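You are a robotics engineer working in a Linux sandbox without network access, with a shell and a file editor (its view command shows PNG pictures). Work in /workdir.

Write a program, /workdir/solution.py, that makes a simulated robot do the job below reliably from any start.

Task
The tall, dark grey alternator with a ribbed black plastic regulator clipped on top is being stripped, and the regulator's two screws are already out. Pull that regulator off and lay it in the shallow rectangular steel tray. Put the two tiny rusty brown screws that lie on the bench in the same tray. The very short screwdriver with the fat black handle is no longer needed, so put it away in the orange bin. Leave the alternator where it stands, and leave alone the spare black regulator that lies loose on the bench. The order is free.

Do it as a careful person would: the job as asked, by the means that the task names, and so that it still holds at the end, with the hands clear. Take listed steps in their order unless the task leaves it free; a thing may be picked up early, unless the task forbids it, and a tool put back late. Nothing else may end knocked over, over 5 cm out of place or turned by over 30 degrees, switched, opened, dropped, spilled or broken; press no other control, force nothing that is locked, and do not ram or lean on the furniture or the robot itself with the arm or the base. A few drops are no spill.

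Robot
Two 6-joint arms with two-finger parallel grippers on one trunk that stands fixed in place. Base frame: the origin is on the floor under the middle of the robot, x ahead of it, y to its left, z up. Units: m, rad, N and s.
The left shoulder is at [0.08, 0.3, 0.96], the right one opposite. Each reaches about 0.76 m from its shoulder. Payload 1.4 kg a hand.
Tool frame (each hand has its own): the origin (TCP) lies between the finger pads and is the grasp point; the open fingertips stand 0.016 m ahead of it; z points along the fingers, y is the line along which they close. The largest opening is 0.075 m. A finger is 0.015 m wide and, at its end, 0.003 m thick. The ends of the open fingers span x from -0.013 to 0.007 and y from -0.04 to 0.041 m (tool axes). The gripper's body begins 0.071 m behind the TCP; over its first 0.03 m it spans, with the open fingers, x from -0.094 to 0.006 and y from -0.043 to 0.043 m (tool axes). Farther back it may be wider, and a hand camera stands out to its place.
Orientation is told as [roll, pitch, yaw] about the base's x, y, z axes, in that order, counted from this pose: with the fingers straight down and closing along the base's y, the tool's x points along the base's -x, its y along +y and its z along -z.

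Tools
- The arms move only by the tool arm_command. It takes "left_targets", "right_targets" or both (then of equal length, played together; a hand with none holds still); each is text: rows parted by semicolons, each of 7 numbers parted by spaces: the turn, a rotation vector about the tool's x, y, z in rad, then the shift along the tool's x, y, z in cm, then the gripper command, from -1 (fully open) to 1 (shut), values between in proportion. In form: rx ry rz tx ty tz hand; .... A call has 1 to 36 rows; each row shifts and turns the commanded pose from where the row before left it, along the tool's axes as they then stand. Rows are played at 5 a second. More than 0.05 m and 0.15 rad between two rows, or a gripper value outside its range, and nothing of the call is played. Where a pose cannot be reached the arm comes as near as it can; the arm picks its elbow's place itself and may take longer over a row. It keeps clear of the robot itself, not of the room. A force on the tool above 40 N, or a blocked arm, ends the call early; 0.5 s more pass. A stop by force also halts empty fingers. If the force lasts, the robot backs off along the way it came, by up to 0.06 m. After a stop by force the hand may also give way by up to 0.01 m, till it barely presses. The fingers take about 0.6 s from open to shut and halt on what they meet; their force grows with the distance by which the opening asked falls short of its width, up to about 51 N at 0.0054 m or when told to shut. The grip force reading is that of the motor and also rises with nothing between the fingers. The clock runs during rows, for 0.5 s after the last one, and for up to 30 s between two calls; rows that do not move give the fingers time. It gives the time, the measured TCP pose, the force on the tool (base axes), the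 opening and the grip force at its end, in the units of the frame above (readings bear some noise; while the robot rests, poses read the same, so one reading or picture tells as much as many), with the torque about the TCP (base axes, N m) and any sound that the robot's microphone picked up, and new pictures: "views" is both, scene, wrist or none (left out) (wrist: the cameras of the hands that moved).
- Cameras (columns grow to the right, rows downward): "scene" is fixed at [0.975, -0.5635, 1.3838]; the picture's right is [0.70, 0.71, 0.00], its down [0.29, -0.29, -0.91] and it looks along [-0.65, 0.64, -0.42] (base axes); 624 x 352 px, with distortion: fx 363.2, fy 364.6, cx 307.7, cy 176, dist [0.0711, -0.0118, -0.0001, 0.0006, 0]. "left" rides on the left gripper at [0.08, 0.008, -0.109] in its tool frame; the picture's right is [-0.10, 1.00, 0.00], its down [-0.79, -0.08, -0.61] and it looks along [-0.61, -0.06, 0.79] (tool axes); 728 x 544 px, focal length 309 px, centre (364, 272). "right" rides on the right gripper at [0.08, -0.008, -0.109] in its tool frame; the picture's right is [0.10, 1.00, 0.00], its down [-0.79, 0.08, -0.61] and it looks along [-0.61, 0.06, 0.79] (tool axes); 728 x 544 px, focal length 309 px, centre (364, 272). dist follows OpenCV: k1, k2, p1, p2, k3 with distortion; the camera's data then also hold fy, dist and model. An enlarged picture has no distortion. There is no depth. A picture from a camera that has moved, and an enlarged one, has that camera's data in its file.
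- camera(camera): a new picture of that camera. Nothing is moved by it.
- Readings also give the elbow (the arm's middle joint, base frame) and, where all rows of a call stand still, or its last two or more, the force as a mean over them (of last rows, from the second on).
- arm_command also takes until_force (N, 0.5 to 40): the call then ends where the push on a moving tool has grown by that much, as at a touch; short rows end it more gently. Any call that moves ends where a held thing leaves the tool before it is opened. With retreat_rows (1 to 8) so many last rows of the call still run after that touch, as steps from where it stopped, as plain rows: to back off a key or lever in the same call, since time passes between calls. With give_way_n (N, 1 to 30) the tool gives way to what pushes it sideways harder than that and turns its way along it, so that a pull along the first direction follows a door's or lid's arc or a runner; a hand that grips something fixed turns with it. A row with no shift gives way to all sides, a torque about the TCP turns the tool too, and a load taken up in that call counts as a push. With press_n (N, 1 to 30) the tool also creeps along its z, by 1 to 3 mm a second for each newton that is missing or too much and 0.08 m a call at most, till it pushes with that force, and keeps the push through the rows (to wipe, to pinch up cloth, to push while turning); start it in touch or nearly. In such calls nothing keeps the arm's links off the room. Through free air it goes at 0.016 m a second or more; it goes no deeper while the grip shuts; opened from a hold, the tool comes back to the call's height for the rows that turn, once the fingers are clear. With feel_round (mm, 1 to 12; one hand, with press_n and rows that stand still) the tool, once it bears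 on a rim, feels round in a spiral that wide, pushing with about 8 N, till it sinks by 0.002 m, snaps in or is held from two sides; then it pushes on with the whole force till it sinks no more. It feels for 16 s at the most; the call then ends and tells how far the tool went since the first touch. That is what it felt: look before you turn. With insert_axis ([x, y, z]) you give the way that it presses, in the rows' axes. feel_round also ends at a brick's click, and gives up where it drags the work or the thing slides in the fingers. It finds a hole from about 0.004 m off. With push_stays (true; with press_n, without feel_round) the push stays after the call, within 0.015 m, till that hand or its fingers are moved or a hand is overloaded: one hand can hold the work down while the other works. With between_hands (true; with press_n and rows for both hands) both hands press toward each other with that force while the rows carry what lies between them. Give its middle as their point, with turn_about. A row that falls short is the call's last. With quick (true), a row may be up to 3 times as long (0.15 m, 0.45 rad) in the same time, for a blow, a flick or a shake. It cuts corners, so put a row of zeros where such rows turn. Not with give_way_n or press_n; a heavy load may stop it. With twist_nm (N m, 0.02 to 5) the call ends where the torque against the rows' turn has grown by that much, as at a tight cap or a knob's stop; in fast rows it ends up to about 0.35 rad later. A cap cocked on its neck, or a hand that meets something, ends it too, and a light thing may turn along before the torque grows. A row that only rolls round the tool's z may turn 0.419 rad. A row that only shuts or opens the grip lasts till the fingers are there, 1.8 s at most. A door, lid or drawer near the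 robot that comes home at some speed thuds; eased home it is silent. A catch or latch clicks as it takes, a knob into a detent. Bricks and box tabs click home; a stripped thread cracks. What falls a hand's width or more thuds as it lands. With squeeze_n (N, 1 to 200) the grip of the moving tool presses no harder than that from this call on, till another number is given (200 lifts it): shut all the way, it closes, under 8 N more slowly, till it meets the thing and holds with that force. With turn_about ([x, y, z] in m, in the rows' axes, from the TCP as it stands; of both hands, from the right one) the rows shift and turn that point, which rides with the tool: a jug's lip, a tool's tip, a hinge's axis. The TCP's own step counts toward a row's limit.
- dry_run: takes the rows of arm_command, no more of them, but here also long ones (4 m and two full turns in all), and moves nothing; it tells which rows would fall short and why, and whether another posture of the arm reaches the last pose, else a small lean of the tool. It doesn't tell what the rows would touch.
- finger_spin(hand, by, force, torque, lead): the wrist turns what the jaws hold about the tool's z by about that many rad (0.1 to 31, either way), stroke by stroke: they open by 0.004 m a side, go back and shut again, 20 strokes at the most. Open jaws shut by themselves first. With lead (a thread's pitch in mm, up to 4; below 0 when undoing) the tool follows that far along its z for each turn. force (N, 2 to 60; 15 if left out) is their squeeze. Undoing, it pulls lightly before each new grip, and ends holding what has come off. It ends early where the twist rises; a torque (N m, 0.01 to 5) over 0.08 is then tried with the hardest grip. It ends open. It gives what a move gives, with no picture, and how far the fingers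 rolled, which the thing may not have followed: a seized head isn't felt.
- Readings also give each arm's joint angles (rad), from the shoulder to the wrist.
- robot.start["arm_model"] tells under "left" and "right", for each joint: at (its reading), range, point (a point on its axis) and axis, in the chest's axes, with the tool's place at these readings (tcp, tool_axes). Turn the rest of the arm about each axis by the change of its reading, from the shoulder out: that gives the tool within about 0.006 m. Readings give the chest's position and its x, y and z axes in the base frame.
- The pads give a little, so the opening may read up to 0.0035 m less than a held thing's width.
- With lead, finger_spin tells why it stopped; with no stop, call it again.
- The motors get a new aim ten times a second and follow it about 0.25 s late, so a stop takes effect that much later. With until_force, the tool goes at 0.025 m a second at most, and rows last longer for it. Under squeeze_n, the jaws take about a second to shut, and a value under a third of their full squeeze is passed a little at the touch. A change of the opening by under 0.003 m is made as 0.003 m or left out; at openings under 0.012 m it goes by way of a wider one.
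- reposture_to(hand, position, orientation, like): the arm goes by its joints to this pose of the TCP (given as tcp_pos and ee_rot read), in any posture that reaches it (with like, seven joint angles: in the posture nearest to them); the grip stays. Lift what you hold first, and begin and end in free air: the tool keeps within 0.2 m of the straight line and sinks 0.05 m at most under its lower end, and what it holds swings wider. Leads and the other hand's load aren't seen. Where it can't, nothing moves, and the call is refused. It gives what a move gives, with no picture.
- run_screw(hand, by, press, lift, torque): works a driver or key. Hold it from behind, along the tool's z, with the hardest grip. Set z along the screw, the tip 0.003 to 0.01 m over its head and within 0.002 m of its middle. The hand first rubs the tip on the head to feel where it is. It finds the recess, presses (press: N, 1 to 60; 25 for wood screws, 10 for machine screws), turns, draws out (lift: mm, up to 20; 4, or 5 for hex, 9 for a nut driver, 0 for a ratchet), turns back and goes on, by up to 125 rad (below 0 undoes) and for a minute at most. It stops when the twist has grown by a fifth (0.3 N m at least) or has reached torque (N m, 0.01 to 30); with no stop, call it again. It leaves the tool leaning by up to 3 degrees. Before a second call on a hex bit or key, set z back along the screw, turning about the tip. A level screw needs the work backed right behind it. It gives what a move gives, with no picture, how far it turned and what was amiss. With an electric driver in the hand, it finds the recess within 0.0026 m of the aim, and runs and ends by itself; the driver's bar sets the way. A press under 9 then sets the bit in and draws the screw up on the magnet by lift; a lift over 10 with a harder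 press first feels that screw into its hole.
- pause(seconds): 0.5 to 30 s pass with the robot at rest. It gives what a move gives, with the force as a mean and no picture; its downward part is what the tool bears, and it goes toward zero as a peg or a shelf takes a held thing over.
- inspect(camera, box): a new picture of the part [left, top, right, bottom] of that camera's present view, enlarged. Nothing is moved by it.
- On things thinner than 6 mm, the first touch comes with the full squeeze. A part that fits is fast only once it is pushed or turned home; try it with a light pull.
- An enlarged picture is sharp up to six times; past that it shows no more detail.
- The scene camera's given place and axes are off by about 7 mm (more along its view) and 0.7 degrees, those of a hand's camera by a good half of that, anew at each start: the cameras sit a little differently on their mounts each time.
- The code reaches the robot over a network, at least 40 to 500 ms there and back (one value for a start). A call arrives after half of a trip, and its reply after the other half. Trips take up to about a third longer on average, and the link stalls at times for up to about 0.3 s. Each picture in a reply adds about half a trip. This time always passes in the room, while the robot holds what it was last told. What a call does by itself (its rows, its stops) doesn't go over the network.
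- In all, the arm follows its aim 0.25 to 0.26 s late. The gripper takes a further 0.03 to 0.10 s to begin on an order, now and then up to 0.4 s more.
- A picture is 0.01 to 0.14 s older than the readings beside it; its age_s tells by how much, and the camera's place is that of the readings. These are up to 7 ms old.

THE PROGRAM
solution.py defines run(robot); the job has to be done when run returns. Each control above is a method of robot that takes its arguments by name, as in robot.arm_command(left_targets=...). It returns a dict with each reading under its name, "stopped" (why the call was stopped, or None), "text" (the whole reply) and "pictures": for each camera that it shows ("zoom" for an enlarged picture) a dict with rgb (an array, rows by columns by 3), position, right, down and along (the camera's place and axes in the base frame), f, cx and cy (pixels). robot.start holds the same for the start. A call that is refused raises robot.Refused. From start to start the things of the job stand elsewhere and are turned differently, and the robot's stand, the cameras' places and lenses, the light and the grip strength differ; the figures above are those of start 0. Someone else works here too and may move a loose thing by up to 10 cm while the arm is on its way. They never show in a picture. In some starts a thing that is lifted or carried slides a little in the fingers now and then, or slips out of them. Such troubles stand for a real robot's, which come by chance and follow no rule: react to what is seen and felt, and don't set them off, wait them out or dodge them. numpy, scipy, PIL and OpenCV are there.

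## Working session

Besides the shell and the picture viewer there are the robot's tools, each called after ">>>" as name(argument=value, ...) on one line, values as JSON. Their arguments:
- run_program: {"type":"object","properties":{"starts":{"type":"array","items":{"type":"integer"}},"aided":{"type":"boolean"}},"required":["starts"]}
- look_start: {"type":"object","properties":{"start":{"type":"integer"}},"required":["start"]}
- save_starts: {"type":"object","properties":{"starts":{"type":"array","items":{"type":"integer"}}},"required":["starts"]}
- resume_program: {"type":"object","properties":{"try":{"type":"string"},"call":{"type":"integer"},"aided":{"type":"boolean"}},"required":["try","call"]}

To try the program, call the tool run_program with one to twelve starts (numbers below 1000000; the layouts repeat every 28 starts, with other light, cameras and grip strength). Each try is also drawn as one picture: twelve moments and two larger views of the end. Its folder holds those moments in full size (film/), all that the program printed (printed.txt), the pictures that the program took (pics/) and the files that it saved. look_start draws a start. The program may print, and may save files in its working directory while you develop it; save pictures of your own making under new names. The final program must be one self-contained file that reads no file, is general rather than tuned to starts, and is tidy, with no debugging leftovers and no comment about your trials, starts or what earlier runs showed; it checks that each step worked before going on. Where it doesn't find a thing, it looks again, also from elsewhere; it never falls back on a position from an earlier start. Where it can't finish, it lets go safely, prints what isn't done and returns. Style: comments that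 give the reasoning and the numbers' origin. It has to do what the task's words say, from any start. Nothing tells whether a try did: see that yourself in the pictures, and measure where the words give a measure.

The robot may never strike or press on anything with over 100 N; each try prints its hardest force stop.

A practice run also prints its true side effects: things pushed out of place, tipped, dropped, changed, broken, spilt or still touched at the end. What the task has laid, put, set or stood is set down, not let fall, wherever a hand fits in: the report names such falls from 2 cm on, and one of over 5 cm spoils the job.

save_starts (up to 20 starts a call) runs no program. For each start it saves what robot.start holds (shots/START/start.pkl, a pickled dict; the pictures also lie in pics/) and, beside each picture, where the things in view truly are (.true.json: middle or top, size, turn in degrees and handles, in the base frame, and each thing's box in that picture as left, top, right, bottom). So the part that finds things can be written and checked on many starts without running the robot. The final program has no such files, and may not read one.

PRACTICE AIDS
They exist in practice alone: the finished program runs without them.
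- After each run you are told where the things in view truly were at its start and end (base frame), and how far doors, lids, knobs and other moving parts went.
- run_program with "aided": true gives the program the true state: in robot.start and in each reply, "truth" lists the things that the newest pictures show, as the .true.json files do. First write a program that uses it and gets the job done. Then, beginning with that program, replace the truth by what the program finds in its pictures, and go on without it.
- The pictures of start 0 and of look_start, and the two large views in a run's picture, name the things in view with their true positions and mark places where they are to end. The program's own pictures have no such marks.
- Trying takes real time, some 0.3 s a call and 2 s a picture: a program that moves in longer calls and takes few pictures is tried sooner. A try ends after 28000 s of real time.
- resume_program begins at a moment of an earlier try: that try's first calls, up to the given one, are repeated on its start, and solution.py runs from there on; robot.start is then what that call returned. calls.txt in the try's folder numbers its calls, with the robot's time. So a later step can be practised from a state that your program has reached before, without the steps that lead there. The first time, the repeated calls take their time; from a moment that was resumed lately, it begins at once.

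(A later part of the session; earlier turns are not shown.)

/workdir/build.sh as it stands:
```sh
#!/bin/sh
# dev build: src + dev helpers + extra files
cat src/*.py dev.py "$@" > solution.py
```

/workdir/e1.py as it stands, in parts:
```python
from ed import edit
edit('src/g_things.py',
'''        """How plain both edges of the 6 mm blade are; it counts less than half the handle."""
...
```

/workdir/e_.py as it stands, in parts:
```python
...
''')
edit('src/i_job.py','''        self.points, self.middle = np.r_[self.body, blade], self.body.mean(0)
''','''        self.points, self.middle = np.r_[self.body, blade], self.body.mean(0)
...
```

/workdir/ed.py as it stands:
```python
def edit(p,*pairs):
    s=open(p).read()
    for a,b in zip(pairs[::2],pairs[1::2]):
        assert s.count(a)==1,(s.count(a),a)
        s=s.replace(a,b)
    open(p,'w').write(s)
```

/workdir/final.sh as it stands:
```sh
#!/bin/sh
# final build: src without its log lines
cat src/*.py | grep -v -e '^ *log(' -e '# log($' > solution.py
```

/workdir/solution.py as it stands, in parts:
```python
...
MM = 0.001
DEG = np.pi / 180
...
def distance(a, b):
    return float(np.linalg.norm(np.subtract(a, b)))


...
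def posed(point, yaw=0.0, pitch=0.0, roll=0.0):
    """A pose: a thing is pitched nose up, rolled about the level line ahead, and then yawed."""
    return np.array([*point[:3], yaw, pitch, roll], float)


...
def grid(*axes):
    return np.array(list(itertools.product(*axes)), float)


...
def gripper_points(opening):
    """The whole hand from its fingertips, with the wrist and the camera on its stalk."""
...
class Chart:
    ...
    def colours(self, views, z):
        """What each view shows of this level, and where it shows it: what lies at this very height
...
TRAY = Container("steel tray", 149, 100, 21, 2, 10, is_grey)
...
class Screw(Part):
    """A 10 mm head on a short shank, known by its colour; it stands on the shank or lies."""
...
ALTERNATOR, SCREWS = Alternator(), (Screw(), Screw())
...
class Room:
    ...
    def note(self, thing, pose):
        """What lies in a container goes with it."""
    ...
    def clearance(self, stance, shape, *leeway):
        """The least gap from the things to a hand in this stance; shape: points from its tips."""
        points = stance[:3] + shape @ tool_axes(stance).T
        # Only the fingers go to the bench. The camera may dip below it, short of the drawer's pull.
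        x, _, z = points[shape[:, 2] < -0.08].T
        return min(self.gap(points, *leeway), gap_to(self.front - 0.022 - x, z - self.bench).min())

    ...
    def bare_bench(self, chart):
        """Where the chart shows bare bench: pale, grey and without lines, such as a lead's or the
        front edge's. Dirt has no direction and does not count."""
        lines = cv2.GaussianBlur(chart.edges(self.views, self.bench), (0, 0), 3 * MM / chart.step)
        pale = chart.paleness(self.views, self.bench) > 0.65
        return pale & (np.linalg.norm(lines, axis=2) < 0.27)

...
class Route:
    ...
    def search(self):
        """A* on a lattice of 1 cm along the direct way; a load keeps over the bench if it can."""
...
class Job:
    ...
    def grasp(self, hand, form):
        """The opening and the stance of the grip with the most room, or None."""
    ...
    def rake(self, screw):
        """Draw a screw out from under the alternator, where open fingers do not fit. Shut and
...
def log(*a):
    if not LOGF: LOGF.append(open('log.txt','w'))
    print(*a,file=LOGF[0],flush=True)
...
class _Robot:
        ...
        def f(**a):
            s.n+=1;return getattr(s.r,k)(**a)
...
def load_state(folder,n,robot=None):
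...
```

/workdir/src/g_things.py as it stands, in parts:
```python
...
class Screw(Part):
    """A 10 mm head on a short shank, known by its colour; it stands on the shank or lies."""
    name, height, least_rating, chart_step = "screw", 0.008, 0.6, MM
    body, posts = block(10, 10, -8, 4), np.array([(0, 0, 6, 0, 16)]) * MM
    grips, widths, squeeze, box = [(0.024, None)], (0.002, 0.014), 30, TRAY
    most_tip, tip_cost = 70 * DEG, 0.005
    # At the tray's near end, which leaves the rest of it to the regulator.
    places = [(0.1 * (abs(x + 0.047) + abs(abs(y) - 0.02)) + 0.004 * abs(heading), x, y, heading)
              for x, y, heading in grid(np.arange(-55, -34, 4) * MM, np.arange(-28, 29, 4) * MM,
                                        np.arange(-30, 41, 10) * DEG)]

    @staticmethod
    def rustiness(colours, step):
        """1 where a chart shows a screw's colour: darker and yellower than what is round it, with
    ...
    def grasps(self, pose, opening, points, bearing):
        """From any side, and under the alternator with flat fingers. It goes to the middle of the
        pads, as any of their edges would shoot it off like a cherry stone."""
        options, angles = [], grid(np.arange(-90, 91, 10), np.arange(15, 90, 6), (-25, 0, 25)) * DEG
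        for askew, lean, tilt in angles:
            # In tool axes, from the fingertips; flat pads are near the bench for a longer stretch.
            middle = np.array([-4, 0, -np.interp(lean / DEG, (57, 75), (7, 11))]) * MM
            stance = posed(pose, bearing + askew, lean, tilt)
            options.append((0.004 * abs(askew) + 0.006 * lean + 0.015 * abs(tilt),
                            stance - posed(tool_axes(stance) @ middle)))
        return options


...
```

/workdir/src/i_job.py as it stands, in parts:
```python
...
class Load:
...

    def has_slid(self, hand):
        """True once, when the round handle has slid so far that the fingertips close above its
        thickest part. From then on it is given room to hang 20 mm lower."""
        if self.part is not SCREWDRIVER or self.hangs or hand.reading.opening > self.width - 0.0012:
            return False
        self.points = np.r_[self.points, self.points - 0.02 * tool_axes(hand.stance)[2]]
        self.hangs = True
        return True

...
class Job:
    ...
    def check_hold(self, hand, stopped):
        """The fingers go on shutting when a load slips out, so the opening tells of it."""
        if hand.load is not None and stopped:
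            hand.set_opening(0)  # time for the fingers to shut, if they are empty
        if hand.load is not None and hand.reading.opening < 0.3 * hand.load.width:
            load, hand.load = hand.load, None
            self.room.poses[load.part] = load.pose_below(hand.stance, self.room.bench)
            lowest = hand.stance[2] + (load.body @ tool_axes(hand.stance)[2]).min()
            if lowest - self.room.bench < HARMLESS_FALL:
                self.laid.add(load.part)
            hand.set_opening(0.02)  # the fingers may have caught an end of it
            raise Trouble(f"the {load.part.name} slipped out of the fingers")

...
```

```bash
cd /workdir && cat t76.py | head -40; python t76.py 2>&1 | tail -30 | cut -c1-160; sed -n 100,260p runs/075_start161/log.txt | grep -v -e look -e route -e 'step right' -e 'find steel' -e 'find orange' | cut -c1-130 | awk '/creep/{c=$0;next} {if(c){print c;c=""} print}'
```

```text
import glob,re,numpy as np
rows=[]
for f in sorted(glob.glob('runs/0[4-9]*/log.txt')):
    cur=None;st=None;fnd=None;miss=None
    for l in open(f):
        if l.startswith('== '):cur=l[3:].strip()
        if l.startswith('STATE') and 'advance' in l: cur=l.split('advance')[1].strip()
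        m=re.match(r'\s+stance (\w+) \(array\(\[(.*?)\]\), .room (.*?).\)',l)
        if m: st=(m[1],[float(x) for x in m[2].split(',')],float(m[3]))
        m=re.match(r'\s+find screw [36] (\S+) \[(.*?)\]',l)
        if m: fnd=[int(x) for x in m[2].split()]
        if l.startswith('bench'): b=float(l.split()[1])*1e3
        m=re.match(r'\s+creep \[(.*?)\]',l)
        if m: miss=m[1]
        m=re.match(r'\s+grip (\S+)',l)
        if m and cur=='screw' and st and len(st[1])==6: rows.append((f[5:-8],st,float(m[1]),fnd,b,miss))
import collections
c=collections.defaultdict(list)
for r in rows:
    s=r[1][1];lying=r[3] and r[3][2]-r[4]<6
    c[(abs(s[5])>5,s[4]>50,bool(lying))].append(2<r[2]<14)
for k in sorted(c):print('tilt,flat,lying',k,len(c[k]),sum(c[k]))
for r in rows:
    s=r[1][1]
    if (abs(s[5])>5 or not 2<r[2]<14) and r[0]>'050':print(r[0],r[1][0][0],np.round(s[3:]),'z-b %.1f'%(s[2]-r[4]),'room',r[1][2],'w',r[2],'h',r[3] and round(r[3][2]-r[4]),r[5])
tilt,flat,lying (False, False, False) 80 79
tilt,flat,lying (False, False, True) 20 19
tilt,flat,lying (False, True, False) 16 15
tilt,flat,lying (False, True, True) 6 3
tilt,flat,lying (True, False, False) 4 2
tilt,flat,lying (True, False, True) 9 1
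057_start123 r [31. 27.  0.] z-b 2.3 room 10.2 w 0.0 h 8  1.3  0.4 -2.3
069_start140 r [-1. 15. 25.] z-b 6.3 room 5.3 w 8.6 h 4 -0.2  0.3 -2.2
069_start142 r [-9. 15. 25.] z-b 6.3 room 3.9 w 0.0 h 4  0.7  0.6 -0.7
069_start142 r [122.  27. -25.] z-b 7.1 room 4.3 w 0.0 h 4  0.6 -0.3  0.2
069_start142 r [43. 45. 25.] z-b 8.3 room 1.9 w 0.0 h 4 -0.1 -0.4  0.3
069_start142 r [26. 75.  0.] z-b 4.9 room 13.1 w 0.0 h 4 0.9 0.6 0.9
069_start142 r [ 6. 81.  0.] z-b 5.0 room 8.8 w 0.7 h 8 -0.3 -0.4  0.1
069_start143 r [-7. 39.  0.] z-b 3.1 room 12.1 w 1.4 h 4 -3.3 -0.3 -1.4
070_start142 r [122.  27. -25.] z-b 13.6 room 4.3 w 3.2 h 10  0.6 -0.6 -0.4
075_start161 r [ 72.  33. -25.] z-b 7.5 room 10.7 w 0.0 h 4 -0.4  0.4 -4.4
075_start161 r [ 81.  21. -25.] z-b 6.7 room 2.6 w 0.0 h 4 -2.6 -2.3 -4.4
075_start161 r [ 70.  27. -25.] z-b 7.1 room 6.8 w 0.0 h 8 -2.1 -1.6 -3.6
STATE 65 advance screw
  stance right (array([421.7, -57.4, 991.8,   2. ,  15. ,   0. ]), 'room 30.2')
  stance right (array([426. , -71.5, 991.8,  32. ,  15. ,   0. ]), 'room 50.9')
  stance right (array([432.6, -78.9, 991.8,  52. ,  15. ,   0. ]), 'room 61.3')
  find screw 3 0.74 [453 -49 882] [0 0 0] | 0.72 [451 -51 886] [0 0 0] | 0.19 [560 102 882] [0 0 0]
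  stance right (array([456.5, -50. , 885.1,  72.5,  33. , -25. ]), 'room 10.7')
  stance right (array([456.5, -50. , 885.1,  72.5,  33. , -25. ]), 'room 10.7')
   zoom21 right
  find screw 1 1.10 [457 -40 882] [0 0 0] | 1.06 [453 -47 886] [0 0 0] | 0.53 [531 -58 886] [0 0 0]
   sideways -1.0
   creep [-0.4  0.4 -4.4] [ 1.   7.6 -9. ] [-6.  -6.6  4.7]
  grip 0.0 [-3.  -2.6  4.2]
TROUBLE the fingers shut to 0.0 mm at the screw
== screw
STATE 88 advance screw
  stance right (array([439.2, -74.2, 987.8,  62.6,  15. ,   0. ]), 'room 50.8')
  stance right (array([428.3, -64.3, 987.8,  32.6,  15. ,   0. ]), 'room 43.7')
  stance right (array([423.9, -50.3, 987.8,   2.6,  15. ,   0. ]), 'room 23.8')
  find screw 3 0.71 [463 -61 882] [0 0 0] | 0.69 [461 -62 886] [0 0 0] | 0.15 [612  -1 882] [0 0 0]
  stance right (array([466.4, -62.7, 884.3,  80.7,  21. , -25. ]), 'room 2.3')
  stance right (array([466.4, -62.7, 884.3,  80.7,  21. , -25. ]), 'room 2.3')
   zoom26 right
  find screw 1 0.43 [524   1 886] [0 0 0] | 0.42 [531   6 886] [0 0 0] | 0.26 [529 -84 886] [0 0 0]
  stance right (array([449.4, -85.8, 987.8,  60.7,  15. ,   0. ]), 'room 55.9')
  stance right (array([438.8, -75.5, 987.8,  30.7,  15. ,   0. ]), 'room 42.6')
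  stance right (array([425.7, -61.4, 985. ,   0.7,  20. ,   0. ]), 'room 29.8')
  find screw 3 1.06 [463 -61 882] [0 0 0] | 1.02 [461 -63 886] [0 0 0] | 0.22 [ 623 -189  882] [0 0 0]
  stance right (array([466.4, -62.7, 884.3,  80.7,  21. , -25. ]), 'room 2.6')
   creep [-2.6 -2.3 -4.4] [-9.  -8.9 -8.9] [4.4 3.5 1.2]
  grip 0.0 [-0.3  1.7  2.8]
TROUBLE the fingers shut to 0.0 mm at the screw
== screw
STATE 121 advance screw
  stance right (array([449.4, -85.8, 987.8,  60.7,  15. ,   0. ]), 'room 55.9')
  stance right (array([438.8, -75.5, 987.8,  30.7,  15. ,   0. ]), 'room 42.6')
  stance right (array([425.7, -61.4, 985. ,   0.7,  20. ,   0. ]), 'room 29.8')
  find screw 3 1.19 [473 -60 886] [0 0 0] | 0.80 [475 -58 882] [0 0 0] | 0.33 [ 623 -189  882] [0 0 0]
  stance right (array([476.4, -61.5, 884.7,  70.2,  27. , -25. ]), 'room 6.8')
  stance right (array([476.4, -61.5, 884.7,  70.2,  27. , -25. ]), 'room 6.8')
   zoom34 right
  find screw 1 1.31 [477 -58 882] [0 0 0] | 1.28 [474 -62 886] [0 0 0] | 0.50 [536 -10 886] [0 0 0]
   sideways 2.1
   creep [-2.1 -1.6 -3.6] [-4.5 -8.1 -9.2] [3.2 3.5 1.4]
  grip 0.0 [-0.7 -0.8  1.9]
TROUBLE the fingers shut to 0.0 mm at the screw
== screw
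STATE 144 advance screw
  stance right (array([456.1, -93.7, 989. ,  59.9,  20. ,   0. ]), 'room 66.7')
  stance right (array([442.4, -79.9, 989. ,  29.9,  20. ,   0. ]), 'room 47.5')
  stance right (array([437.4, -61.1, 989. ,  -0.1,  20. ,   0. ]), 'room 22.8')
  find screw 3 0.79 [492 -46 882] [0 0 0] | 0.77 [489 -48 886] [0 0 0] | 0.19 [558 -74 882] [0 0 0]
  stance right (array([493.6, -44.8, 881.1,  40.5,  45. ,   0. ]), 'room 5.2')
  stance right (array([493.6, -44.8, 881.1,  40.5,  45. ,   0. ]), 'room 5.2')
   zoom39 right
  find screw 1 1.32 [496 -41 882] [0 0 0] | 1.30 [488 -49 886] [0 0 0] | 0.45 [560 -73 882] [0 0 0]
   sideways -1.1
```

```bash
cd /workdir && cat >> t76.py <<'E'
print('untilted by room')
c=collections.defaultdict(list)
for r in rows:
    s=r[1][1]
    if abs(s[5])<5: c[min(int(r[1][2]//3),4)].append(2<r[2]<14)
for k in sorted(c):print(k*3,len(c[k]),sum(c[k]))
E
python t76.py | tail -7; grep -n -A22 'def load_state' dev.py; cat t66.py | head -40
```

```text
075_start161 r [ 70.  27. -25.] z-b 7.1 room 6.8 w 0.0 h 8 -2.1 -1.6 -3.6
untilted by room
0 1 1
3 7 5
6 6 5
9 42 41
12 66 64
42:def load_state(folder,n,robot=None):
43-    vs=[unpack(x) for x in pickle.load(open(folder+'/data.pkl','rb'))['survey']]
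44-    class U(pickle.Unpickler):
45-        def persistent_load(s,p): return {'g':globals(),'t':_things(),'v':vs,'r':[robot]}[p[0]][p[1]]
46-    job=U(open(folder+'/state%03d.pkl'%n,'rb')).load();job.room.views=job.room.first_views
47-    job.room.__dict__.setdefault('snags',[])
48-    if 'first_poses' not in job.room.__dict__:
49-        job.room.first_poses={};job.room.first_poses={SCREWDRIVER:max(((SCREWDRIVER.match(showing(vs,p),p[None],3*MM,job.room)[0],p) for p in SCREWDRIVER.find(vs,WHOLE_BENCH,job.room,.7)),key=lambda e:e[0])[1]}
50-    for h in job.hands:
51-        if h.load is not None and not hasattr(h.load,'hangs'): h.load.hangs=False
52-        if h.load is not None and not hasattr(h.load,'width'): h.load.width=h.reading.opening
53-        if h.load is not None and not hasattr(h.load,'body'): h.load.body=h.load.points[:len(h.load.part.body)]
54-    return job
55-def _dev2():
56-    global run
57-    r0,adv,pk=run,Job.advance,Job.pick
58-    run=lambda robot:r0(_Robot(robot))
59-    def advance(job,part): dump_state(job,'advance '+part.name);return adv(job,part)
60-    def pick(job,hand,part,form): pk(job,hand,part,form);dump_state(job,'picked %s %s'%(part.name,hand.side))
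61-    Job.advance,Job.pick=advance,pick
62-if __name__!='__main__': _dev2()
exec(open('reg.py').read())
# screws: ratings inside the tray, true vs others
S=SCREWS[0]
for run,i,vs,room,e in cases(sys.argv[1],'screw',3,3):
    if not e or TRAY not in room.poses: continue
    if room.beside_boxes(e[0][1])>0.03: continue
    r=S.rated(vs(),around(room.poses[TRAY],.09),room);out=[]
    for a,p in r:
        if room.beside_boxes(p)<0 and all(distance(p[:2],q[:2])>.008 for _,q in out): out.append((a,p))
    print(run,i,' | '.join('%.2f %s'%(a,(in_frame(p[:3],room.poses[TRAY])[:2]*1e3).round()) for a,p in out[:4] if a>.25),flush=True)
```

```bash
cd /workdir && cat > t81.py <<'E'
import sys,solution as S
from solution import *
S.log=lambda *a:None
job=load_state('runs/075_start161',65);room=job.room;hand=job.hands[1]
sc=min(SCREWS,key=lambda s:distance(room.poses[s][:2],(.46,-.04)))
g0=Screw.grasps
ax=np.array(room.posts[ALTERNATOR][0][:2]);print(ax,room.poses[TRAY][:2],room.front)
def best(f):
    Screw.grasps=lambda self,*a:[o for o in g0(self,*a) if f(o[1])]
    r=job.grasp(hand,sc)
    if r is None: return '--'
    return '%2d'%min(19,room.clearance(r[1],gripper_points(.024),[sc],3*MM)*1e3)
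for x in map(int,sys.argv[1].split(',')):
    out=[]
    for y in range(-68,-15,8):
        room.note(sc,posed((x*MM,y*MM,room.bench+.004)))
        out.append(best(lambda s:abs(s[5])<.01)+'/'+best(lambda s:abs(s[5])>.01))
    print(x,'  '.join(out),flush=True)
E
(time timeout 280 python t81.py 430,455,480,505 > v/o1.txt) 2>&1 | grep real & (timeout 280 python t81.py 442,467,492,520 > v/o2.txt); wait; echo "y:  -68    -60    -52    -44    -36    -28    -20"; sort v/o1.txt v/o2.txt
```

```text
real	0m20.129s
y:  -68    -60    -52    -44    -36    -28    -20
430  5/ 7   6/ 9   4/12  11/12  12/14  14/12  12/11
442 --/--   1/ 5   5/ 9   7/11   9/12  12/ 8  12/ 5
455 --/--  --/ 3   4/ 8   4/10   4/ 7   4/ 3   3/--
467 --/--  --/ 2   1/ 7   2/ 6   1/ 2  --/--  --/--
480 --/--  --/ 1  --/ 3   1/ 3  --/ 3  --/ 3  --/--
492 --/--  --/--  --/ 2   1/ 4   3/ 6  --/ 1  --/--
505 --/--  --/--  --/--  --/ 5   1/ 3  --/--  --/--
520 --/--  --/--  --/--  --/ 4  --/ 1  --/--  --/--
[0.5 0. ] [ 0.5 -0.1] 0.39101274887477216
[0.5 0. ] [ 0.5 -0.1] 0.39101274887477216
```

```bash
cd /workdir && sed -e 's/^g0=Screw.grasps/g0=Screw.grasps;Screw.grips=[(.016,None)]/' -e 's/gripper_points(.024)/gripper_points(.016)/' t81.py > t82.py; (timeout 280 python t82.py 430,455,480,505 > v/o1.txt) & (timeout 280 python t82.py 442,467,492,520 > v/o2.txt); wait; echo "y:  -68    -60    -52    -44    -36    -28    -20"; sort v/o1.txt v/o2.txt | head -8; grep -h 'sideways' runs/07*/log.txt | awk '{print ($2<0?-$2:$2)}' | sort -n | awk '{a[NR]=$1} END{print NR,a[int(NR*.5)],a[int(NR*.9)],a[int(NR*.98)],a[NR]}'
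```

```text
y:  -68    -60    -52    -44    -36    -28    -20
430  5/ 4   7/ 8   8/11  11/14  15/14  13/12  12/13
442 --/--   2/ 3   9/ 6  11/12  11/13  12/ 7  10/ 6
455 --/--   1/ 2   7/ 7   5/ 9   4/ 6   4/ 2   3/--
467 --/--   1/ 2   4/ 7   2/ 7   2/ 5  --/ 1  --/--
480 --/--  --/--   1/ 3   4/ 5   2/ 5  --/ 3  --/--
492 --/--  --/--  --/ 2   2/ 5   7/ 8   2/ 4  --/--
505 --/--  --/--  --/ 2   1/ 5   1/ 6  --/ 1  --/--
520 --/--  --/--  --/ 1  --/ 5  --/ 4  --/--  --/--
103 1 2.5 4.0 4.8
```

```bash
cd /workdir && ls runs/075_start163/state* | head -12; cat > t83.py <<'E'
import sys,solution as S,glob,re
from solution import *
S.log=lambda *a:None
ims=[]
for run in sys.argv[1:]:
    n=int(re.search(r'STATE (\d+) picked screwdriver left',open('runs/%s/log.txt'%run).read())[1])
    job=load_state('runs/'+run,n);room=job.room
    chart,across=room.clutter
    col,seen=chart.colours(room.first_views,room.bench+.003)
    im=((col*seen[...,None]).sum(0)/np.maximum(seen.sum(0),1)[...,None]).astype(np.uint8)
    bare=room.bare_bench(chart)
    y0=np.argmin(abs(chart.xy[0,:,1]-room.posts[ALTERNATOR][0][1]))
    sl=np.s_[:70,y0-75:y0+100]
    a=im.copy();a[across==0]=a[across==0]//2+np.array([127,0,0],np.uint8)
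    b=im.copy();b[~bare]=b[~bare]//2+np.array([0,0,127],np.uint8)
    ims.append(np.hstack([x[sl][::-1,::-1] for x in (im,a,b)]))
cv2.imwrite('v/a.png',cv2.resize(np.vstack(ims)[...,::-1],None,fx=2.6,fy=2.6,interpolation=cv2.INTER_NEAREST))
E
python t83.py 075_start163 075_start161 075_start158 074_start156
```

```text
runs/075_start163/state018.pkl
runs/075_start163/state038.pkl
runs/075_start163/state055.pkl
runs/075_start163/state062.pkl
runs/075_start163/state081.pkl
runs/075_start163/state091.pkl
runs/075_start163/state098.pkl
runs/075_start163/state120.pkl
runs/075_start163/state128.pkl
runs/075_start163/state216.pkl
runs/075_start163/state290.pkl
runs/075_start163/state297.pkl
```

View /workdir/v/a.png

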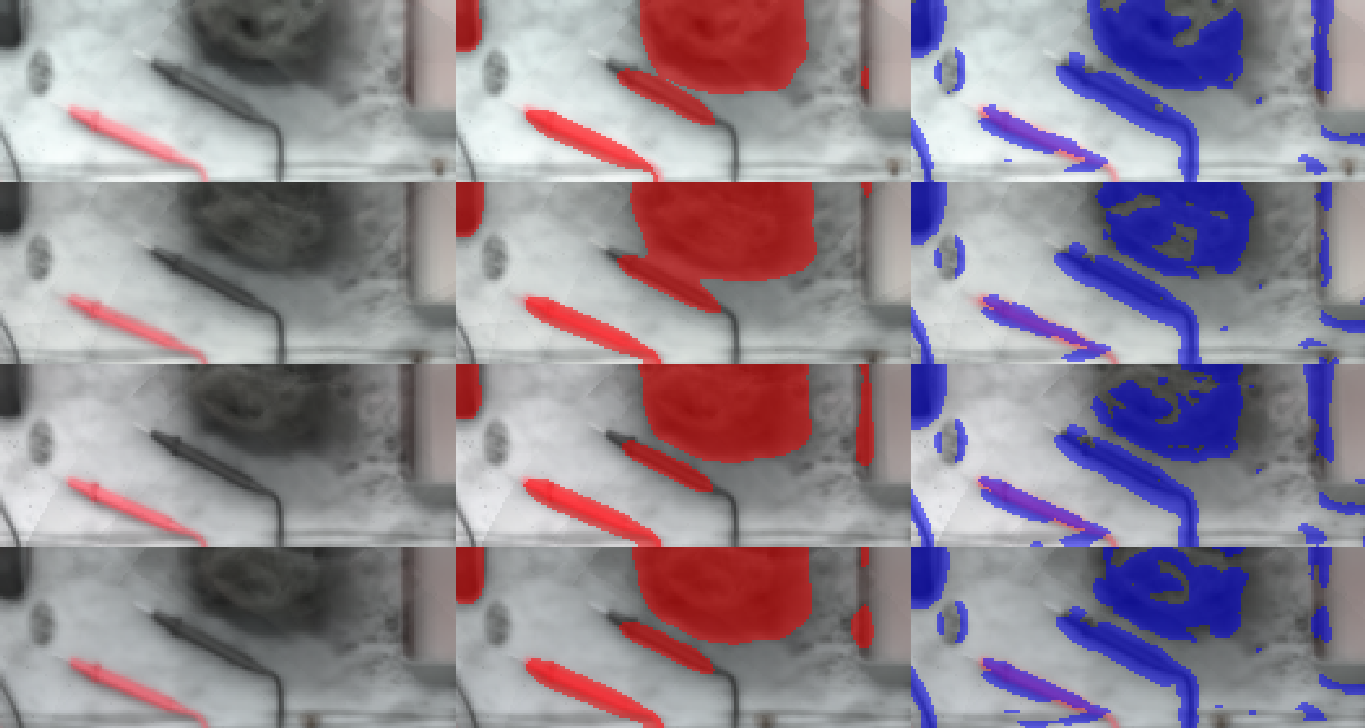

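```bash
cd /workdir && sed -n 1,41p dev.py | cut -c1-220; sed -n 76,88p runs/075_start161/calls.txt | cut -c1-330
```

```text
import pickle
np.set_printoptions(linewidth=170,suppress=True,precision=1)
LOGF=[]
def log(*a):
    if not LOGF: LOGF.append(open('log.txt','w'))
    print(*a,file=LOGF[0],flush=True)
def pack(v): return dict(rgb=v.rgb,axes=v.axes,place=v.place,f=v.focal,cx=v.centre[0]+.5,cy=v.centre[1]+.5,clear=v.clear.astype(np.uint8))
def unpack(d):
    v=View(d,d['axes'],d['place']);v.clear=d['clear'].astype(np.float32);return v
def _dev():
    n=[0]
    def wrap_(name):
        f=getattr(Hand,name)
        def g(self,*a,**k):
            v=f(self,*a,**k);n[0]+=1
            pickle.dump(pack(v),open('%s%02d.pkl'%(name,n[0]),'wb'));log('   %s%02d'%(name,n[0]),self.side);return v
        setattr(Hand,name,g)
    wrap_('look');wrap_('zoom')
    ri=Room.__init__
    def init(self,P,views):
        ri(self,P,views);pickle.dump(dict(points=P,bench=self.bench,survey=[pack(v) for v in views],balanced=1),open('data.pkl','wb'))
    Room.__init__=init
if __name__!='__main__': _dev()

# state dumps for the resume harness: state_CALL.pkl
def _things():
    d={n:o for n,o in globals().items() if isinstance(o,Thing)};d.update(S0=SCREWS[0],S1=SCREWS[1],D1=DRIVER_FORMS[1],L1=LOOSE[1],L2=LOOSE[2]);return d
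class _Robot:
    def __init__(s,r): s.r=r;s.n=0;s.start=r.start;s.Refused=r.Refused
    def __getattr__(s,k):
        def f(**a):
            s.n+=1;return getattr(s.r,k)(**a)
        return f
def dump_state(job,tag):
    class P(pickle.Pickler):
        def persistent_id(s,o):
            if isinstance(o,type) and o.__module__==__name__ and o.__name__ in globals(): return ('g',o.__name__)
            if isinstance(o,Thing): return ('t',next(n for n,t in _things().items() if t is o))
            if isinstance(o,View): return ('v',next((i for i,v in enumerate(job.room.first_views) if v is o),0))
            if isinstance(o,_Robot): return ('r',0)
    n=job.hands[0].robot.n;P(open('state%03d.pkl'%n,'wb')).dump(job);log('STATE',n,tag)
76 156.2 s inspect
77 158.3 s arm_command
78 159.4 s arm_command
79 160.5 s arm_command
80 161.4 s arm_command
81 162.2 s arm_command
82 163.2 s arm_command
83 164.1 s arm_command
84 164.9 s arm_command
85 166.1 s arm_command
86 168.2 s arm_command
87 170.3 s arm_command
88 172.2 s arm_command
```

```bash
cd /workdir && python - <<'E'
from ed import edit
edit('src/g_things.py',
"""    grips, widths, squeeze, box = [(0.024, None)], (0.002, 0.014), 30, TRAY
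""","""    grips, widths, squeeze, box = [(0.024, None), (0.018, None)], (0.002, 0.014), 30, TRAY
""",
"""        pads, as any of their edges would shoot it off like a cherry stone.\"\"\"
        options, angles = [], grid(np.arange(-90, 91, 10), np.arange(15, 90, 6), (-25, 0, 25)) * DEG
""","""        pads, as any of their edges would shoot it off like a cherry stone. Tilted by more than
        14 degrees, the upper finger would pass over its middle, 4 mm above the bench.\"\"\"
        options, angles = [], grid(np.arange(-90, 91, 10), np.arange(15, 90, 6), (-14, 0, 14)) * DEG
""",
"0.006 * lean + 0.015 * abs(tilt)","0.006 * lean + 0.025 * abs(tilt)")
E
./build.sh; cat > t84.py <<'E'
import sys,solution as S
from solution import *
S.log=lambda *a:None
job=load_state('runs/075_start161',65);room=job.room;hand=job.hands[1]
sc=min(SCREWS,key=lambda s:distance(room.poses[s][:2],(.46,-.04)))
class Got(Exception):pass
def park(but=None): raise Got(but.side[0])
job.park=park
def best():
    for h in job.hands[::-1]:
        r=job.grasp(h,sc)
        if r is not None: return '%s%2d%s%s'%(h.side[0],min(19,room.clearance(r[1],gripper_points(r[0]),[sc],3*MM)*1e3),'n' if r[0]<.02 else 'w','T' if abs(r[1][5])>.01 else ' ')
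    try: job.rake(sc)
    except Got as g: return 'rake'+str(g)
    except Trouble: return ' --- '
for x in map(int,sys.argv[1].split(',')):
    out=[]
    for y in range(-68,-15,8):
        room.note(sc,posed((x*MM,y*MM,room.bench+.004)))
        out.append(best())
    print(x,'  '.join(out),flush=True)
E
(timeout 280 python t84.py 430,455,480,505 > v/o1.txt) & (timeout 280 python t84.py 442,467,492,520 > v/o2.txt); wait; echo "y:   -68    -60    -52    -44    -36    -28    -20"; sort v/o1.txt v/o2.txt
```

```text
y:   -68    -60    -52    -44    -36    -28    -20
430 r 5w   r 6w   r 4w   r11w   r12w   r14w   r12w 
442 l 2wT  r 4wT  r 5w   r 7w   r 9w   r12w   r12w 
455  ---   r 1nT  r 6wT  r 4w   r 4w   r 4w   r 3w 
467  ---   l 1nT  r 4wT  r 6wT  r 1w   r 1nT  raker
480  ---    ---   r 4wT  r 3n   r 3wT  r 1wT  raker
492  ---    ---   r 2nT  r 1w   r 6n   r 2wT  r 1nT
505  ---    ---   r 3nT  r 2wT  r 1w   r 1nT  raker
520  ---    ---   r 1nT  r 1wT  raker  raker  raker
```

```bash
cd /workdir && python - <<'E'
from ed import edit
edit('src/g_things.py',
"""        pads, as any of their edges would shoot it off like a cherry stone. Tilted by more than
        14 degrees, the upper finger would pass over its middle, 4 mm above the bench.\"\"\"
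        options, angles = [], grid(np.arange(-90, 91, 10), np.arange(15, 90, 6), (-14, 0, 14)) * DEG
        for askew, lean, tilt in angles:
""","""        pads, as any of their edges would shoot it off like a cherry stone. Much tilt is a last
        resort: at 25 degrees the upper fingertip is 5 mm above the bench, and may pass over it.\"\"\"
        options, tilts = [], (-25, -14, 0, 14, 25)
        for askew, lean, tilt in grid(np.arange(-90, 91, 10), np.arange(15, 90, 6), tilts) * DEG:
""",
"0.006 * lean + 0.025 * abs(tilt)","0.006 * lean + 0.1 * tilt ** 2")
E
./build.sh; sed -i "s/'T' if abs(r\[1\]\[5\])>.01 else ' '/'T' if abs(r[1][5])>.3 else 't' if abs(r[1][5])>.01 else ' '/" t84.py; time ( (timeout 280 python t84.py 430,455,480,505 > v/o1.txt) & (timeout 280 python t84.py 442,467,492,520 > v/o2.txt); wait ); echo "y:   -68    -60    -52    -44    -36    -28    -20"; sort v/o1.txt v/o2.txt; cat exp_state.py; python - <<'E'
from solution import *
for n in (65,88,121):
    job=load_state('runs/075_start161',n);print(n,[ (job.room.poses[s][:2]*1e3).round() for s in SCREWS])
E
```

```text
y:   -68    -60    -52    -44    -36    -28    -20
430 r 5w   r 6w   r 4w   r11w   r12w   r14w   r12w 
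442 l 2wt  r 4wt  r 5w   r 7w   r 9w   r12w   r12w 
455  ---   r 1nt  r 6wt  r 8wt  r 4w   r 4w   r 3w 
467  ---   r 2wT  r 4wt  r 6wt  r 1w   r 1nt  raker
480  ---   r 1wT  r 4wt  r 3n   r 3wt  r 1wt  raker
492  ---    ---   r 2nt  r 1w   r 6n   r 2wt  r 1nt
505  ---    ---   r 3nt  r 2wt  r 1w   r 1nt  raker
520  ---    ---   r 1nt  r 1wt  r 4nT  raker  raker

# dev: resume from a dumped state; res.txt = "RUN_startS call part-name [drop mm] [stop]"
def run(robot):
    L=open('/workdir/res.txt').read().strip().split('\n');open('/workdir/res.txt','w').write('\n'.join(L[1:]));a=L[0].split();print(a);rb=_Robot(robot);rb.n=int(a[1]);log('RES',a)
    folder='/workdir/runs/'+a[0];job=load_state(folder,int(a[1]),rb)
    open('data.pkl','wb').write(open(folder+'/data.pkl','rb').read())
    part=_things()[a[2]]
    if 'aim' in a:
        h=job.hands[a[a.index('aim')+1]=='right'];v=np.array(a[a.index('aim')+2:a.index('aim')+8],float)
        h.reading=Reading(robot.start,h.side,h.chain,h.reading);h.aim=h.motor_pose(posed(v[:3]*MM,*v[3:]*DEG));h.grip=1-2*min(h.reading.opening/WIDEST,1)
    if 'drop' in a:
        at=float(a[a.index('drop')+1])*MM;mv=Hand.move;done=[0]
        def move(self,stance,speed=0.12,**o):
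            if self.load is not None and done[0]>=0:
                d=distance(self.stance[:3],stance[:3])
                if done[0]+d>at:
                    r=mv(self,self.stance+(stance-self.stance)*(at-done[0])/d,speed,**o);done[0]=-1
                    print('DROP at',self.stance[:3]*1e3);log('DROP at',self.stance[:3]*1e3)
                    self.set_opening(min(self.reading.opening+.012,.075));self.robot.pause(seconds=.5)
                    return {**r,'stopped':'dev drop'}
                done[0]+=d
            return mv(self,stance,speed,**o)
        Hand.move=move
    if 'stop' in a:
        try: job.advance(part)
        except Trouble as t: log('TROUBLE',t)
        dump_state(job,'fell');job.look_at(job.room.poses[part]);return
    print(job.put_away(part));job.park()
65 [array([450., -56.]), array([ 416., -130.])]
88 [array([452., -49.]), array([ 416., -130.])]
121 [array([463., -61.]), array([ 416., -130.])]
real	1m41.724s
user	3m0.536s
sys	0m0.152s
```

```bash
cd /workdir && ./build.sh exp_state.py && printf '075_start161 65 S0\n075_start161 88 S0\n' > res.txt
```

```text
(no output)
```

>>> resume_program(try="075_start161", call=65)

```text
start 161: the program ran to its end; ended at 228 s after 60 calls; force stops 1, the hardest at 40 N; side effects: none; picture: runs/076_start161/film.png
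truly, at the start (base frame, m): worn regulator middle [0.498, 0.036, 1.022], turned -78.0 degrees; steel parts tray top [0.51, -0.125, 0.883], turned 0.0 degrees; regulator screw middle [0.404, -0.078, 0.886], turned -27.0 degrees; steel parts tray middle [0.51, -0.125, 0.891], turned 0.0 degrees; regulator screw middle [0.416, -0.13, 0.886], turned 169.0 degrees; stubby screwdriver middle [0.545, 0.237, 0.896], turned -90.0 degrees; orange parts bin middle [0.49, -0.25, 0.915], turned 0.0 degrees; red test lead middle [0.401, 0.185, 0.831]; black test lead middle [0.401, 0.154, 0.806]; red tool tin middle [0.471, 0.413, 0.892], turned -19.0 degrees; red test probe middle [0.434, 0.151, 0.885], turned -22.0 degrees; cross-peen hammer middle [0.46, -0.535, 0.894], turned -102.0 degrees; multimeter dial middle [0.553, 0.312, 0.915], turned to 0.0 degrees (shut -100.0, open 100.0); red tin lid middle [0.491, 0.469, 0.892], turned to 180.0 degrees (shut 0.0, open 180.0); digital multimeter middle [0.562, 0.313, 0.901], turned -86.0 degrees; black test probe middle [0.469, 0.089, 0.885], turned -26.0 degrees
truly, at the end (base frame, m): worn regulator middle [0.498, 0.036, 1.022], turned -78.0 degrees; steel parts tray top [0.51, -0.125, 0.883], turned 0.0 degrees; regulator screw middle [0.468, -0.116, 0.888], turned 119.0 degrees; steel parts tray middle [0.51, -0.125, 0.891], turned 0.0 degrees; regulator screw middle [0.416, -0.13, 0.886], turned 169.0 degrees; stubby screwdriver middle [0.545, 0.237, 0.896], turned -90.0 degrees; orange parts bin middle [0.49, -0.25, 0.915], turned 0.0 degrees; red tool tin middle [0.471, 0.413, 0.892], turned -19.0 degrees; cross-peen hammer middle [0.46, -0.535, 0.894], turned -102.0 degrees; red test probe middle [0.434, 0.151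, 0.885], turned -22.0 degrees; multimeter dial middle [0.553, 0.312, 0.915], turned to 0.0 degrees (shut -100.0, open 100.0); red test lead middle [0.401, 0.185, 0.831]; digital multimeter middle [0.562, 0.313, 0.901], turned -86.0 degrees; red tin lid middle [0.491, 0.469, 0.892], turned to 180.0 degrees (shut 0.0, open 180.0); wrench socket middle [0.637, 0.263, 1.07], turned to 0.0 degrees (shut 0.0, open 360.0); black test probe middle [0.469, 0.089, 0.885], turned -26.0 degrees
truly, parts that move: multimeter dial turns from -100 (shut) to 100 (open) degrees: 0 at the start, 0 to 0 on the way, 0 at the end; red tin lid turns from 0 (shut) to 180 (open) degrees: 180 at the start, 180 to 180 on the way, 180 at the end; small bench drawer slides from 0 (shut) to 320 (open) mm: 0 at the start, 0 to 0 on the way, 0 at the end; wrench socket turns from 0 (shut) to 360 (open) degrees: 0 at the start, 0 to 0 on the way, 0 at the end
['075_start161', '65', 'S0']
None
```

>>> resume_program(try="075_start161", call=88)

```text
start 161: the program ran to its end; ended at 304 s after 83 calls; force stops 0; side effects: none; picture: runs/077_start161/film.png
truly, at the start (base frame, m): worn regulator middle [0.498, 0.036, 1.022], turned -78.0 degrees; steel parts tray top [0.51, -0.125, 0.883], turned 0.0 degrees; regulator screw middle [0.404, -0.078, 0.886], turned -27.0 degrees; steel parts tray middle [0.51, -0.125, 0.891], turned 0.0 degrees; regulator screw middle [0.416, -0.13, 0.886], turned 169.0 degrees; stubby screwdriver middle [0.545, 0.237, 0.896], turned -90.0 degrees; orange parts bin middle [0.49, -0.25, 0.915], turned 0.0 degrees; red test lead middle [0.401, 0.185, 0.831]; black test lead middle [0.401, 0.154, 0.806]; red tool tin middle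 [0.471, 0.413, 0.892], turned -19.0 degrees; red test probe middle [0.434, 0.151, 0.885], turned -22.0 degrees; cross-peen hammer middle [0.46, -0.535, 0.894], turned -102.0 degrees; multimeter dial middle [0.553, 0.312, 0.915], turned to 0.0 degrees (shut -100.0, open 100.0); red tin lid middle [0.491, 0.469, 0.892], turned to 180.0 degrees (shut 0.0, open 180.0); digital multimeter middle [0.562, 0.313, 0.901], turned -86.0 degrees; black test probe middle [0.469, 0.089, 0.885], turned -26.0 degrees
truly, at the end (base frame, m): worn regulator middle [0.498, 0.036, 1.022], turned -78.0 degrees; steel parts tray top [0.507, -0.13, 0.883], turned 4.0 degrees; regulator screw middle [0.466, -0.119, 0.888], turned 114.0 degrees; steel parts tray middle [0.507, -0.13, 0.891], turned 4.0 degrees; regulator screw middle [0.416, -0.13, 0.886], turned 169.0 degrees; stubby screwdriver middle [0.545, 0.237, 0.896], turned -90.0 degrees; orange parts bin middle [0.49, -0.25, 0.915], turned 0.0 degrees; cross bit middle [0.463, 0.41, 0.89], turned -103.0 degrees; red tool tin middle [0.471, 0.413, 0.892], turned -19.0 degrees; cross bit middle [0.463, 0.424, 0.89], turned -105.0 degrees; cross-peen hammer middle [0.46, -0.535, 0.894], turned -102.0 degrees; red test probe middle [0.434, 0.151, 0.885], turned -22.0 degrees; flat bit middle [0.502, 0.396, 0.89], turned -113.0 degrees; multimeter dial middle [0.553, 0.312, 0.915], turned to 0.0 degrees (shut -100.0, open 100.0); flat bit middle [0.501, 0.407, 0.89], turned -117.0 degrees; red test lead middle [0.401, 0.185, 0.831]
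truly, parts that move: multimeter dial turns from -100 (shut) to 100 (open) degrees: 0 at the start, 0 to 0 on the way, 0 at the end; red tin lid turns from 0 (shut) to 180 (open) degrees: 180 at the start, 180 to 180 on the way, 180 at the end; small bench drawer slides from 0 (shut) to 320 (open) mm: 0 at the start, 0 to 0 on the way, 0 at the end
['075_start161', '88', 'S0']
None
```

```bash
cd /workdir; for d in runs/076_* runs/077_*; do echo $d; grep -v -e look -e route -e 'step right' -e 'find steel' -e 'find orange' -e TEXT -e 'room [2-9][0-9]\.' $d/log.txt | cut -c1-120 | awk '/creep/{c=$0;next} {if(c){print c;c=""} print}' | head -60; done
```

```text
runs/076_start161
RES ['075_start161', '65', 'S0']
== screw
STATE 65 advance screw
  find screw 3 0.74 [453 -50 882] [0 0 0] | 0.73 [451 -51 886] [0 0 0] | 0.12 [608  99 886] [0 0 0]
  stance right (array([463.3, -51.8, 882.5,  -7.6,  81. ,   0. ]), 'room 5.7')
  stance right (array([456.8, -50.3, 881.8,   2.4,  57. ,   0. ]), 'room 5.8')
  stance right (array([463.3, -51.8, 882.5,  -7.6,  81. ,   0. ]), 'room 5.7')
  stance right (array([456.8, -50.3, 881.8,   2.4,  57. ,   0. ]), 'room 5.8')
   creep [-0.   0.9 -3.3] [-5.1 -3.2 -9. ] [3.8 0.6 0.6]
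  grip 12.6 [ 1.  -1.2  3.1]
   lift [-2.3 -2.7 -7.7] 12.6 [ 0.5  0.6 -5. ]
STATE 92 picked screw right
  stance right (array([ 476. , -113.5,  889. ,    0.5,   52.6,    0. ]), 'room 11.9')
  stance right (array([ 477.2, -115. ,  889. ,    0.5,   52.6,    0. ]), 'room 11.9')
   creep [0.  0.  0.1] [-0.1 -0.7 -4.7] [-0.8  0.4  1.8]
== screw
STATE 117 advance screw
  find screw 3 0.62 [ 470 -113  886] [0 0 0] | 0.57 [ 472 -113  882] [0 0 0] | 0.24 [ 624 -189  882] [0 0 0]
runs/077_start161
RES ['075_start161', '88', 'S0']
== screw
STATE 88 advance screw
  find screw 3 0.68 [463 -61 882] [0 0 0] | 0.68 [461 -62 886] [0 0 0] | 0.15 [499  71 886] [0 0 0]
  stance right (array([466.4, -62.7, 884.3,  80.7,  21. , -25. ]), 'room 2.2')
  stance right (array([466.4, -62.7, 883. ,  80.7,  21. , -25. ]), 'room 1.8')
  stance right (array([466.4, -62.7, 884.3,  80.7,  21. , -25. ]), 'room 2.2')
  stance right (array([466.4, -62.7, 883. ,  80.7,  21. , -25. ]), 'room 1.8')
   zoom05 right
  find screw 1 0.53 [521   1 886] [0 0 0] | 0.41 [542 -62 882] [0 0 0] | 0.32 [534 -82 882] [0 0 0]
  find screw 3 1.06 [463 -61 882] [0 0 0] | 1.04 [461 -62 886] [0 0 0] | 0.24 [ 623 -188  882] [0 0 0]
  stance right (array([466.4, -62.7, 884.3,  80.7,  21. , -25. ]), 'room 2.4')
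  stance right (array([466.4, -62.7, 883. ,  80.7,  21. , -25. ]), 'room 2.1')
   creep [-3.3 -2.  -4.3] [-8.3 -7.3 -9.2] [4.6 4.5 2.7]
  grip 0.0 [0.7 0.1 2.9]
TROUBLE the fingers shut to 0.0 mm at the screw
== screw
STATE 119 advance screw
  find screw 3 1.18 [474 -60 886] [0 0 0] | 0.81 [476 -59 882] [0 0 0] | 0.30 [ 623 -188  882] [0 0 0]
  stance right (array([476.4, -60. , 881.1,   0.1,  45. ,   0. ]), 'room 2.2')
  stance right (array([476.4, -60. , 881.1,   0.1,  45. ,   0. ]), 'room 5.1')
  stance right (array([476.4, -60. , 881.1,   0.1,  45. ,   0. ]), 'room 2.2')
  stance right (array([476.4, -60. , 881.1,   0.1,  45. ,   0. ]), 'room 5.1')
   zoom13 right
  find screw 1 1.09 [477 -59 886] [0 0 0] | 0.90 [465 -61 886] [0 0 0] | 0.86 [476 -60 882] [0 0 0]
   sideways -0.9
   creep [ 0.5 -0.8 -2.2] [ 4.8 -1.1 -7.5] [-5.4 -1.1  2.3]
  grip 8.8 [-2.9 -1.1  4. ]
   lift [-1.2 -2.8 -9.7] 8.8 [-0.1 -0.1 -2.3]
STATE 138 picked screw right
  stance right (array([ 468.8, -116.9,  886.5,    4.3,   46.3,    0. ]), 'room 11.7')
  stance right (array([ 469.6, -118.9,  886.5,    4.3,   46.3,    0. ]), 'room 11.7')
   creep [-2.4 -1.2 -1.7] [-8.9 -5.6 -8.9] [4.5 2.3 2. ]
== screw
STATE 163 advance screw
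  find screw 3 0.75 [ 469 -118  886] [0 0 0] | 0.72 [ 472 -118  882] [0 0 0] | 0.16 [ 623 -179  882] [0 0 0]
```

```bash
cd /workdir && grep -B3 -h 'TROUBLE the \(screw\|regulator\) slipped' runs/0[4-9]*/log.txt | grep -v -e TEXT -e '^--' | cut -c1-120 | head -70; grep -h -A1 'grip [0-9]\.[0-9] \|grip 1[0-3]\.' runs/0[5-7]*/log.txt | grep -v '^--' | awk '/grip/{g=$2} /lift/{split($0,a,"]");split(a[2],b," "); if (g-b[1]>0.8) print g,b[1]}'
```

```text
  route 442
DROP at [ 534.7   14.8 1041.7]
   step right [ 543.6  -13.4 1061.9    9.    49.6   -0. ] [ -8.8  28.  -20.4] 52.6 [ 1.7  1.3 -0.2]
TROUBLE the regulator slipped out of the fingers
   step right [ 543.6  -13.4 1061.9    9.    49.6   -0. ] [ -3.5   2.9 -11.8] 40.7 [8.8 7.9 4.9]
DROP at [ 540.8  -21.2 1039.7]
   step right [ 551.7  -58.6 1053.8    5.1   49.5   -0. ] [-10.1  37.9 -11.8] 52.6 [5.7 5.5 3. ]
TROUBLE the regulator slipped out of the fingers
   step right [ 551.7  -58.6 1053.8    5.1   49.5   -0. ] [ -3.3   2.4 -13.6] 40.7 [-2.9 -2.  -3.1]
DROP at [ 547.3  -59.8 1015.1]
   step right [ 553.1  -66.1 1019.8    4.5   49.5   -0. ] [-5.2  5.4 -3.9] 52.6 [3.9 3.1 1. ]
TROUBLE the regulator slipped out of the fingers
STOPPED stopped in row 7 (right hand): the held thing left the tool; the commanded pose is now the measured one 438.8
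   lift [ 1.2  0.8 -4.2] 0.0 [1.1 1.4 1. ]
TROUBLE the regulator slipped out of the fingers
STOPPED stopped in row 1 (right hand): the held thing left the tool; the commanded pose is now the measured one 101.5
   step right [510.4 -96.7 928.7   0.   22.1   0. ] [-4.4  8.2 -5.5] 0.0 [-0.7  0.1 -1.6]
TROUBLE the screw slipped out of the fingers
STOPPED stopped in row 9 (right hand): the held thing left the tool; the commanded pose is now the measured one 386.6
   lift [-1.3 -1.6  5.4] 0.0 [1.3 0.8 0.5]
TROUBLE the regulator slipped out of the fingers
  grip 10.9 [1.1 0.5 0.4]
   lift [ 0.9  4.2 -5.2] 2.9 [ 3.2  3.3 -1. ]
TROUBLE the screw slipped out of the fingers
STOPPED stopped in row 1 (right hand): the held thing left the tool; the commanded pose is now the measured one 379.8
   step right [ 542.   -12.5 1063.4    8.6   49.6    0. ] [-6.  45.2 -4.8] 0.0 [-1.8 -1.1 -0.7]
TROUBLE the regulator slipped out of the fingers
12.8 8.6
10.9 2.9
```

```bash
cd /workdir && python - <<'E'
from ed import edit
edit('src/i_job.py',
"""    def has_slid(self, hand):
""","""    def is_lost(self, hand):
        \"\"\"A screw that turns in the fingers is still held well by its shank; the larger parts are
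        not, if the fingers have only caught a thin end.\"\"\"
        return hand.reading.opening < (MM if self.part in SCREWS else 0.3 * self.width)

    def has_slid(self, hand):
""",
"hand.load is not None and hand.reading.opening < 0.3 * hand.load.width:",
"hand.load is not None and hand.load.is_lost(hand):")
E
cp -r src old/src_ctx13b; ./final.sh; grep -n '.\{101,\}' solution.py; grep -n -i -e 'log(' -e 'open(' -e pickle -e 'trial' -e ' run ' -e 'start [0-9]' solution.py; python -m pyflakes solution.py 2>/dev/null; python -c "import solution"; wc -l solution.py; grep -n 'return rating' solution.py; grep -n 'find_fingers' solution.py; grep -n 'force' solution.py
```

```text
187:    smooth = cv2.GaussianBlur(np.log(grey + 25), (0, 0), blur)
197:    return np.log(colours.mean(-1) + 1.5 * np.clip(red - blue, 0, 3 * np.abs(green - blue)) + 25)
391:        trials = grid(span, span, span, [0], [0], [0])
392:        best = trials[fingers.match(views[:3], trials, 2).argmax()]
899:        own = np.log(cv2.GaussianBlur(colours, (0, 0), 1.2 * MM / step) + 8)
900:        around = np.log(cv2.medianBlur(colours.astype(np.uint8), 2 * round(0.016 / step) + 1) + 8.0)
1071:            trials = grid(np.arange(-24, 25, 8), np.arange(0, 180, 18), np.arange(-72, 91, 18))
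1073:                              for way, yaw, pitch in trials * (MM, DEG, DEG)])
1988 solution.py
395:        return rating
384:    def find_fingers(self, shots):
1534:            hand.find_fingers(shots[hand])
405:        """With length to spare, as the arm swings and misreads forces when nearly straight."""
1606:            stopped = hand.move(stance + posed(0.008 * back), 0.04, until_force=18)["stopped"]
1947:                hand.move(np.r_[top[:2], self.room.bench, top[3:]], 0.025, until_force=15)
```

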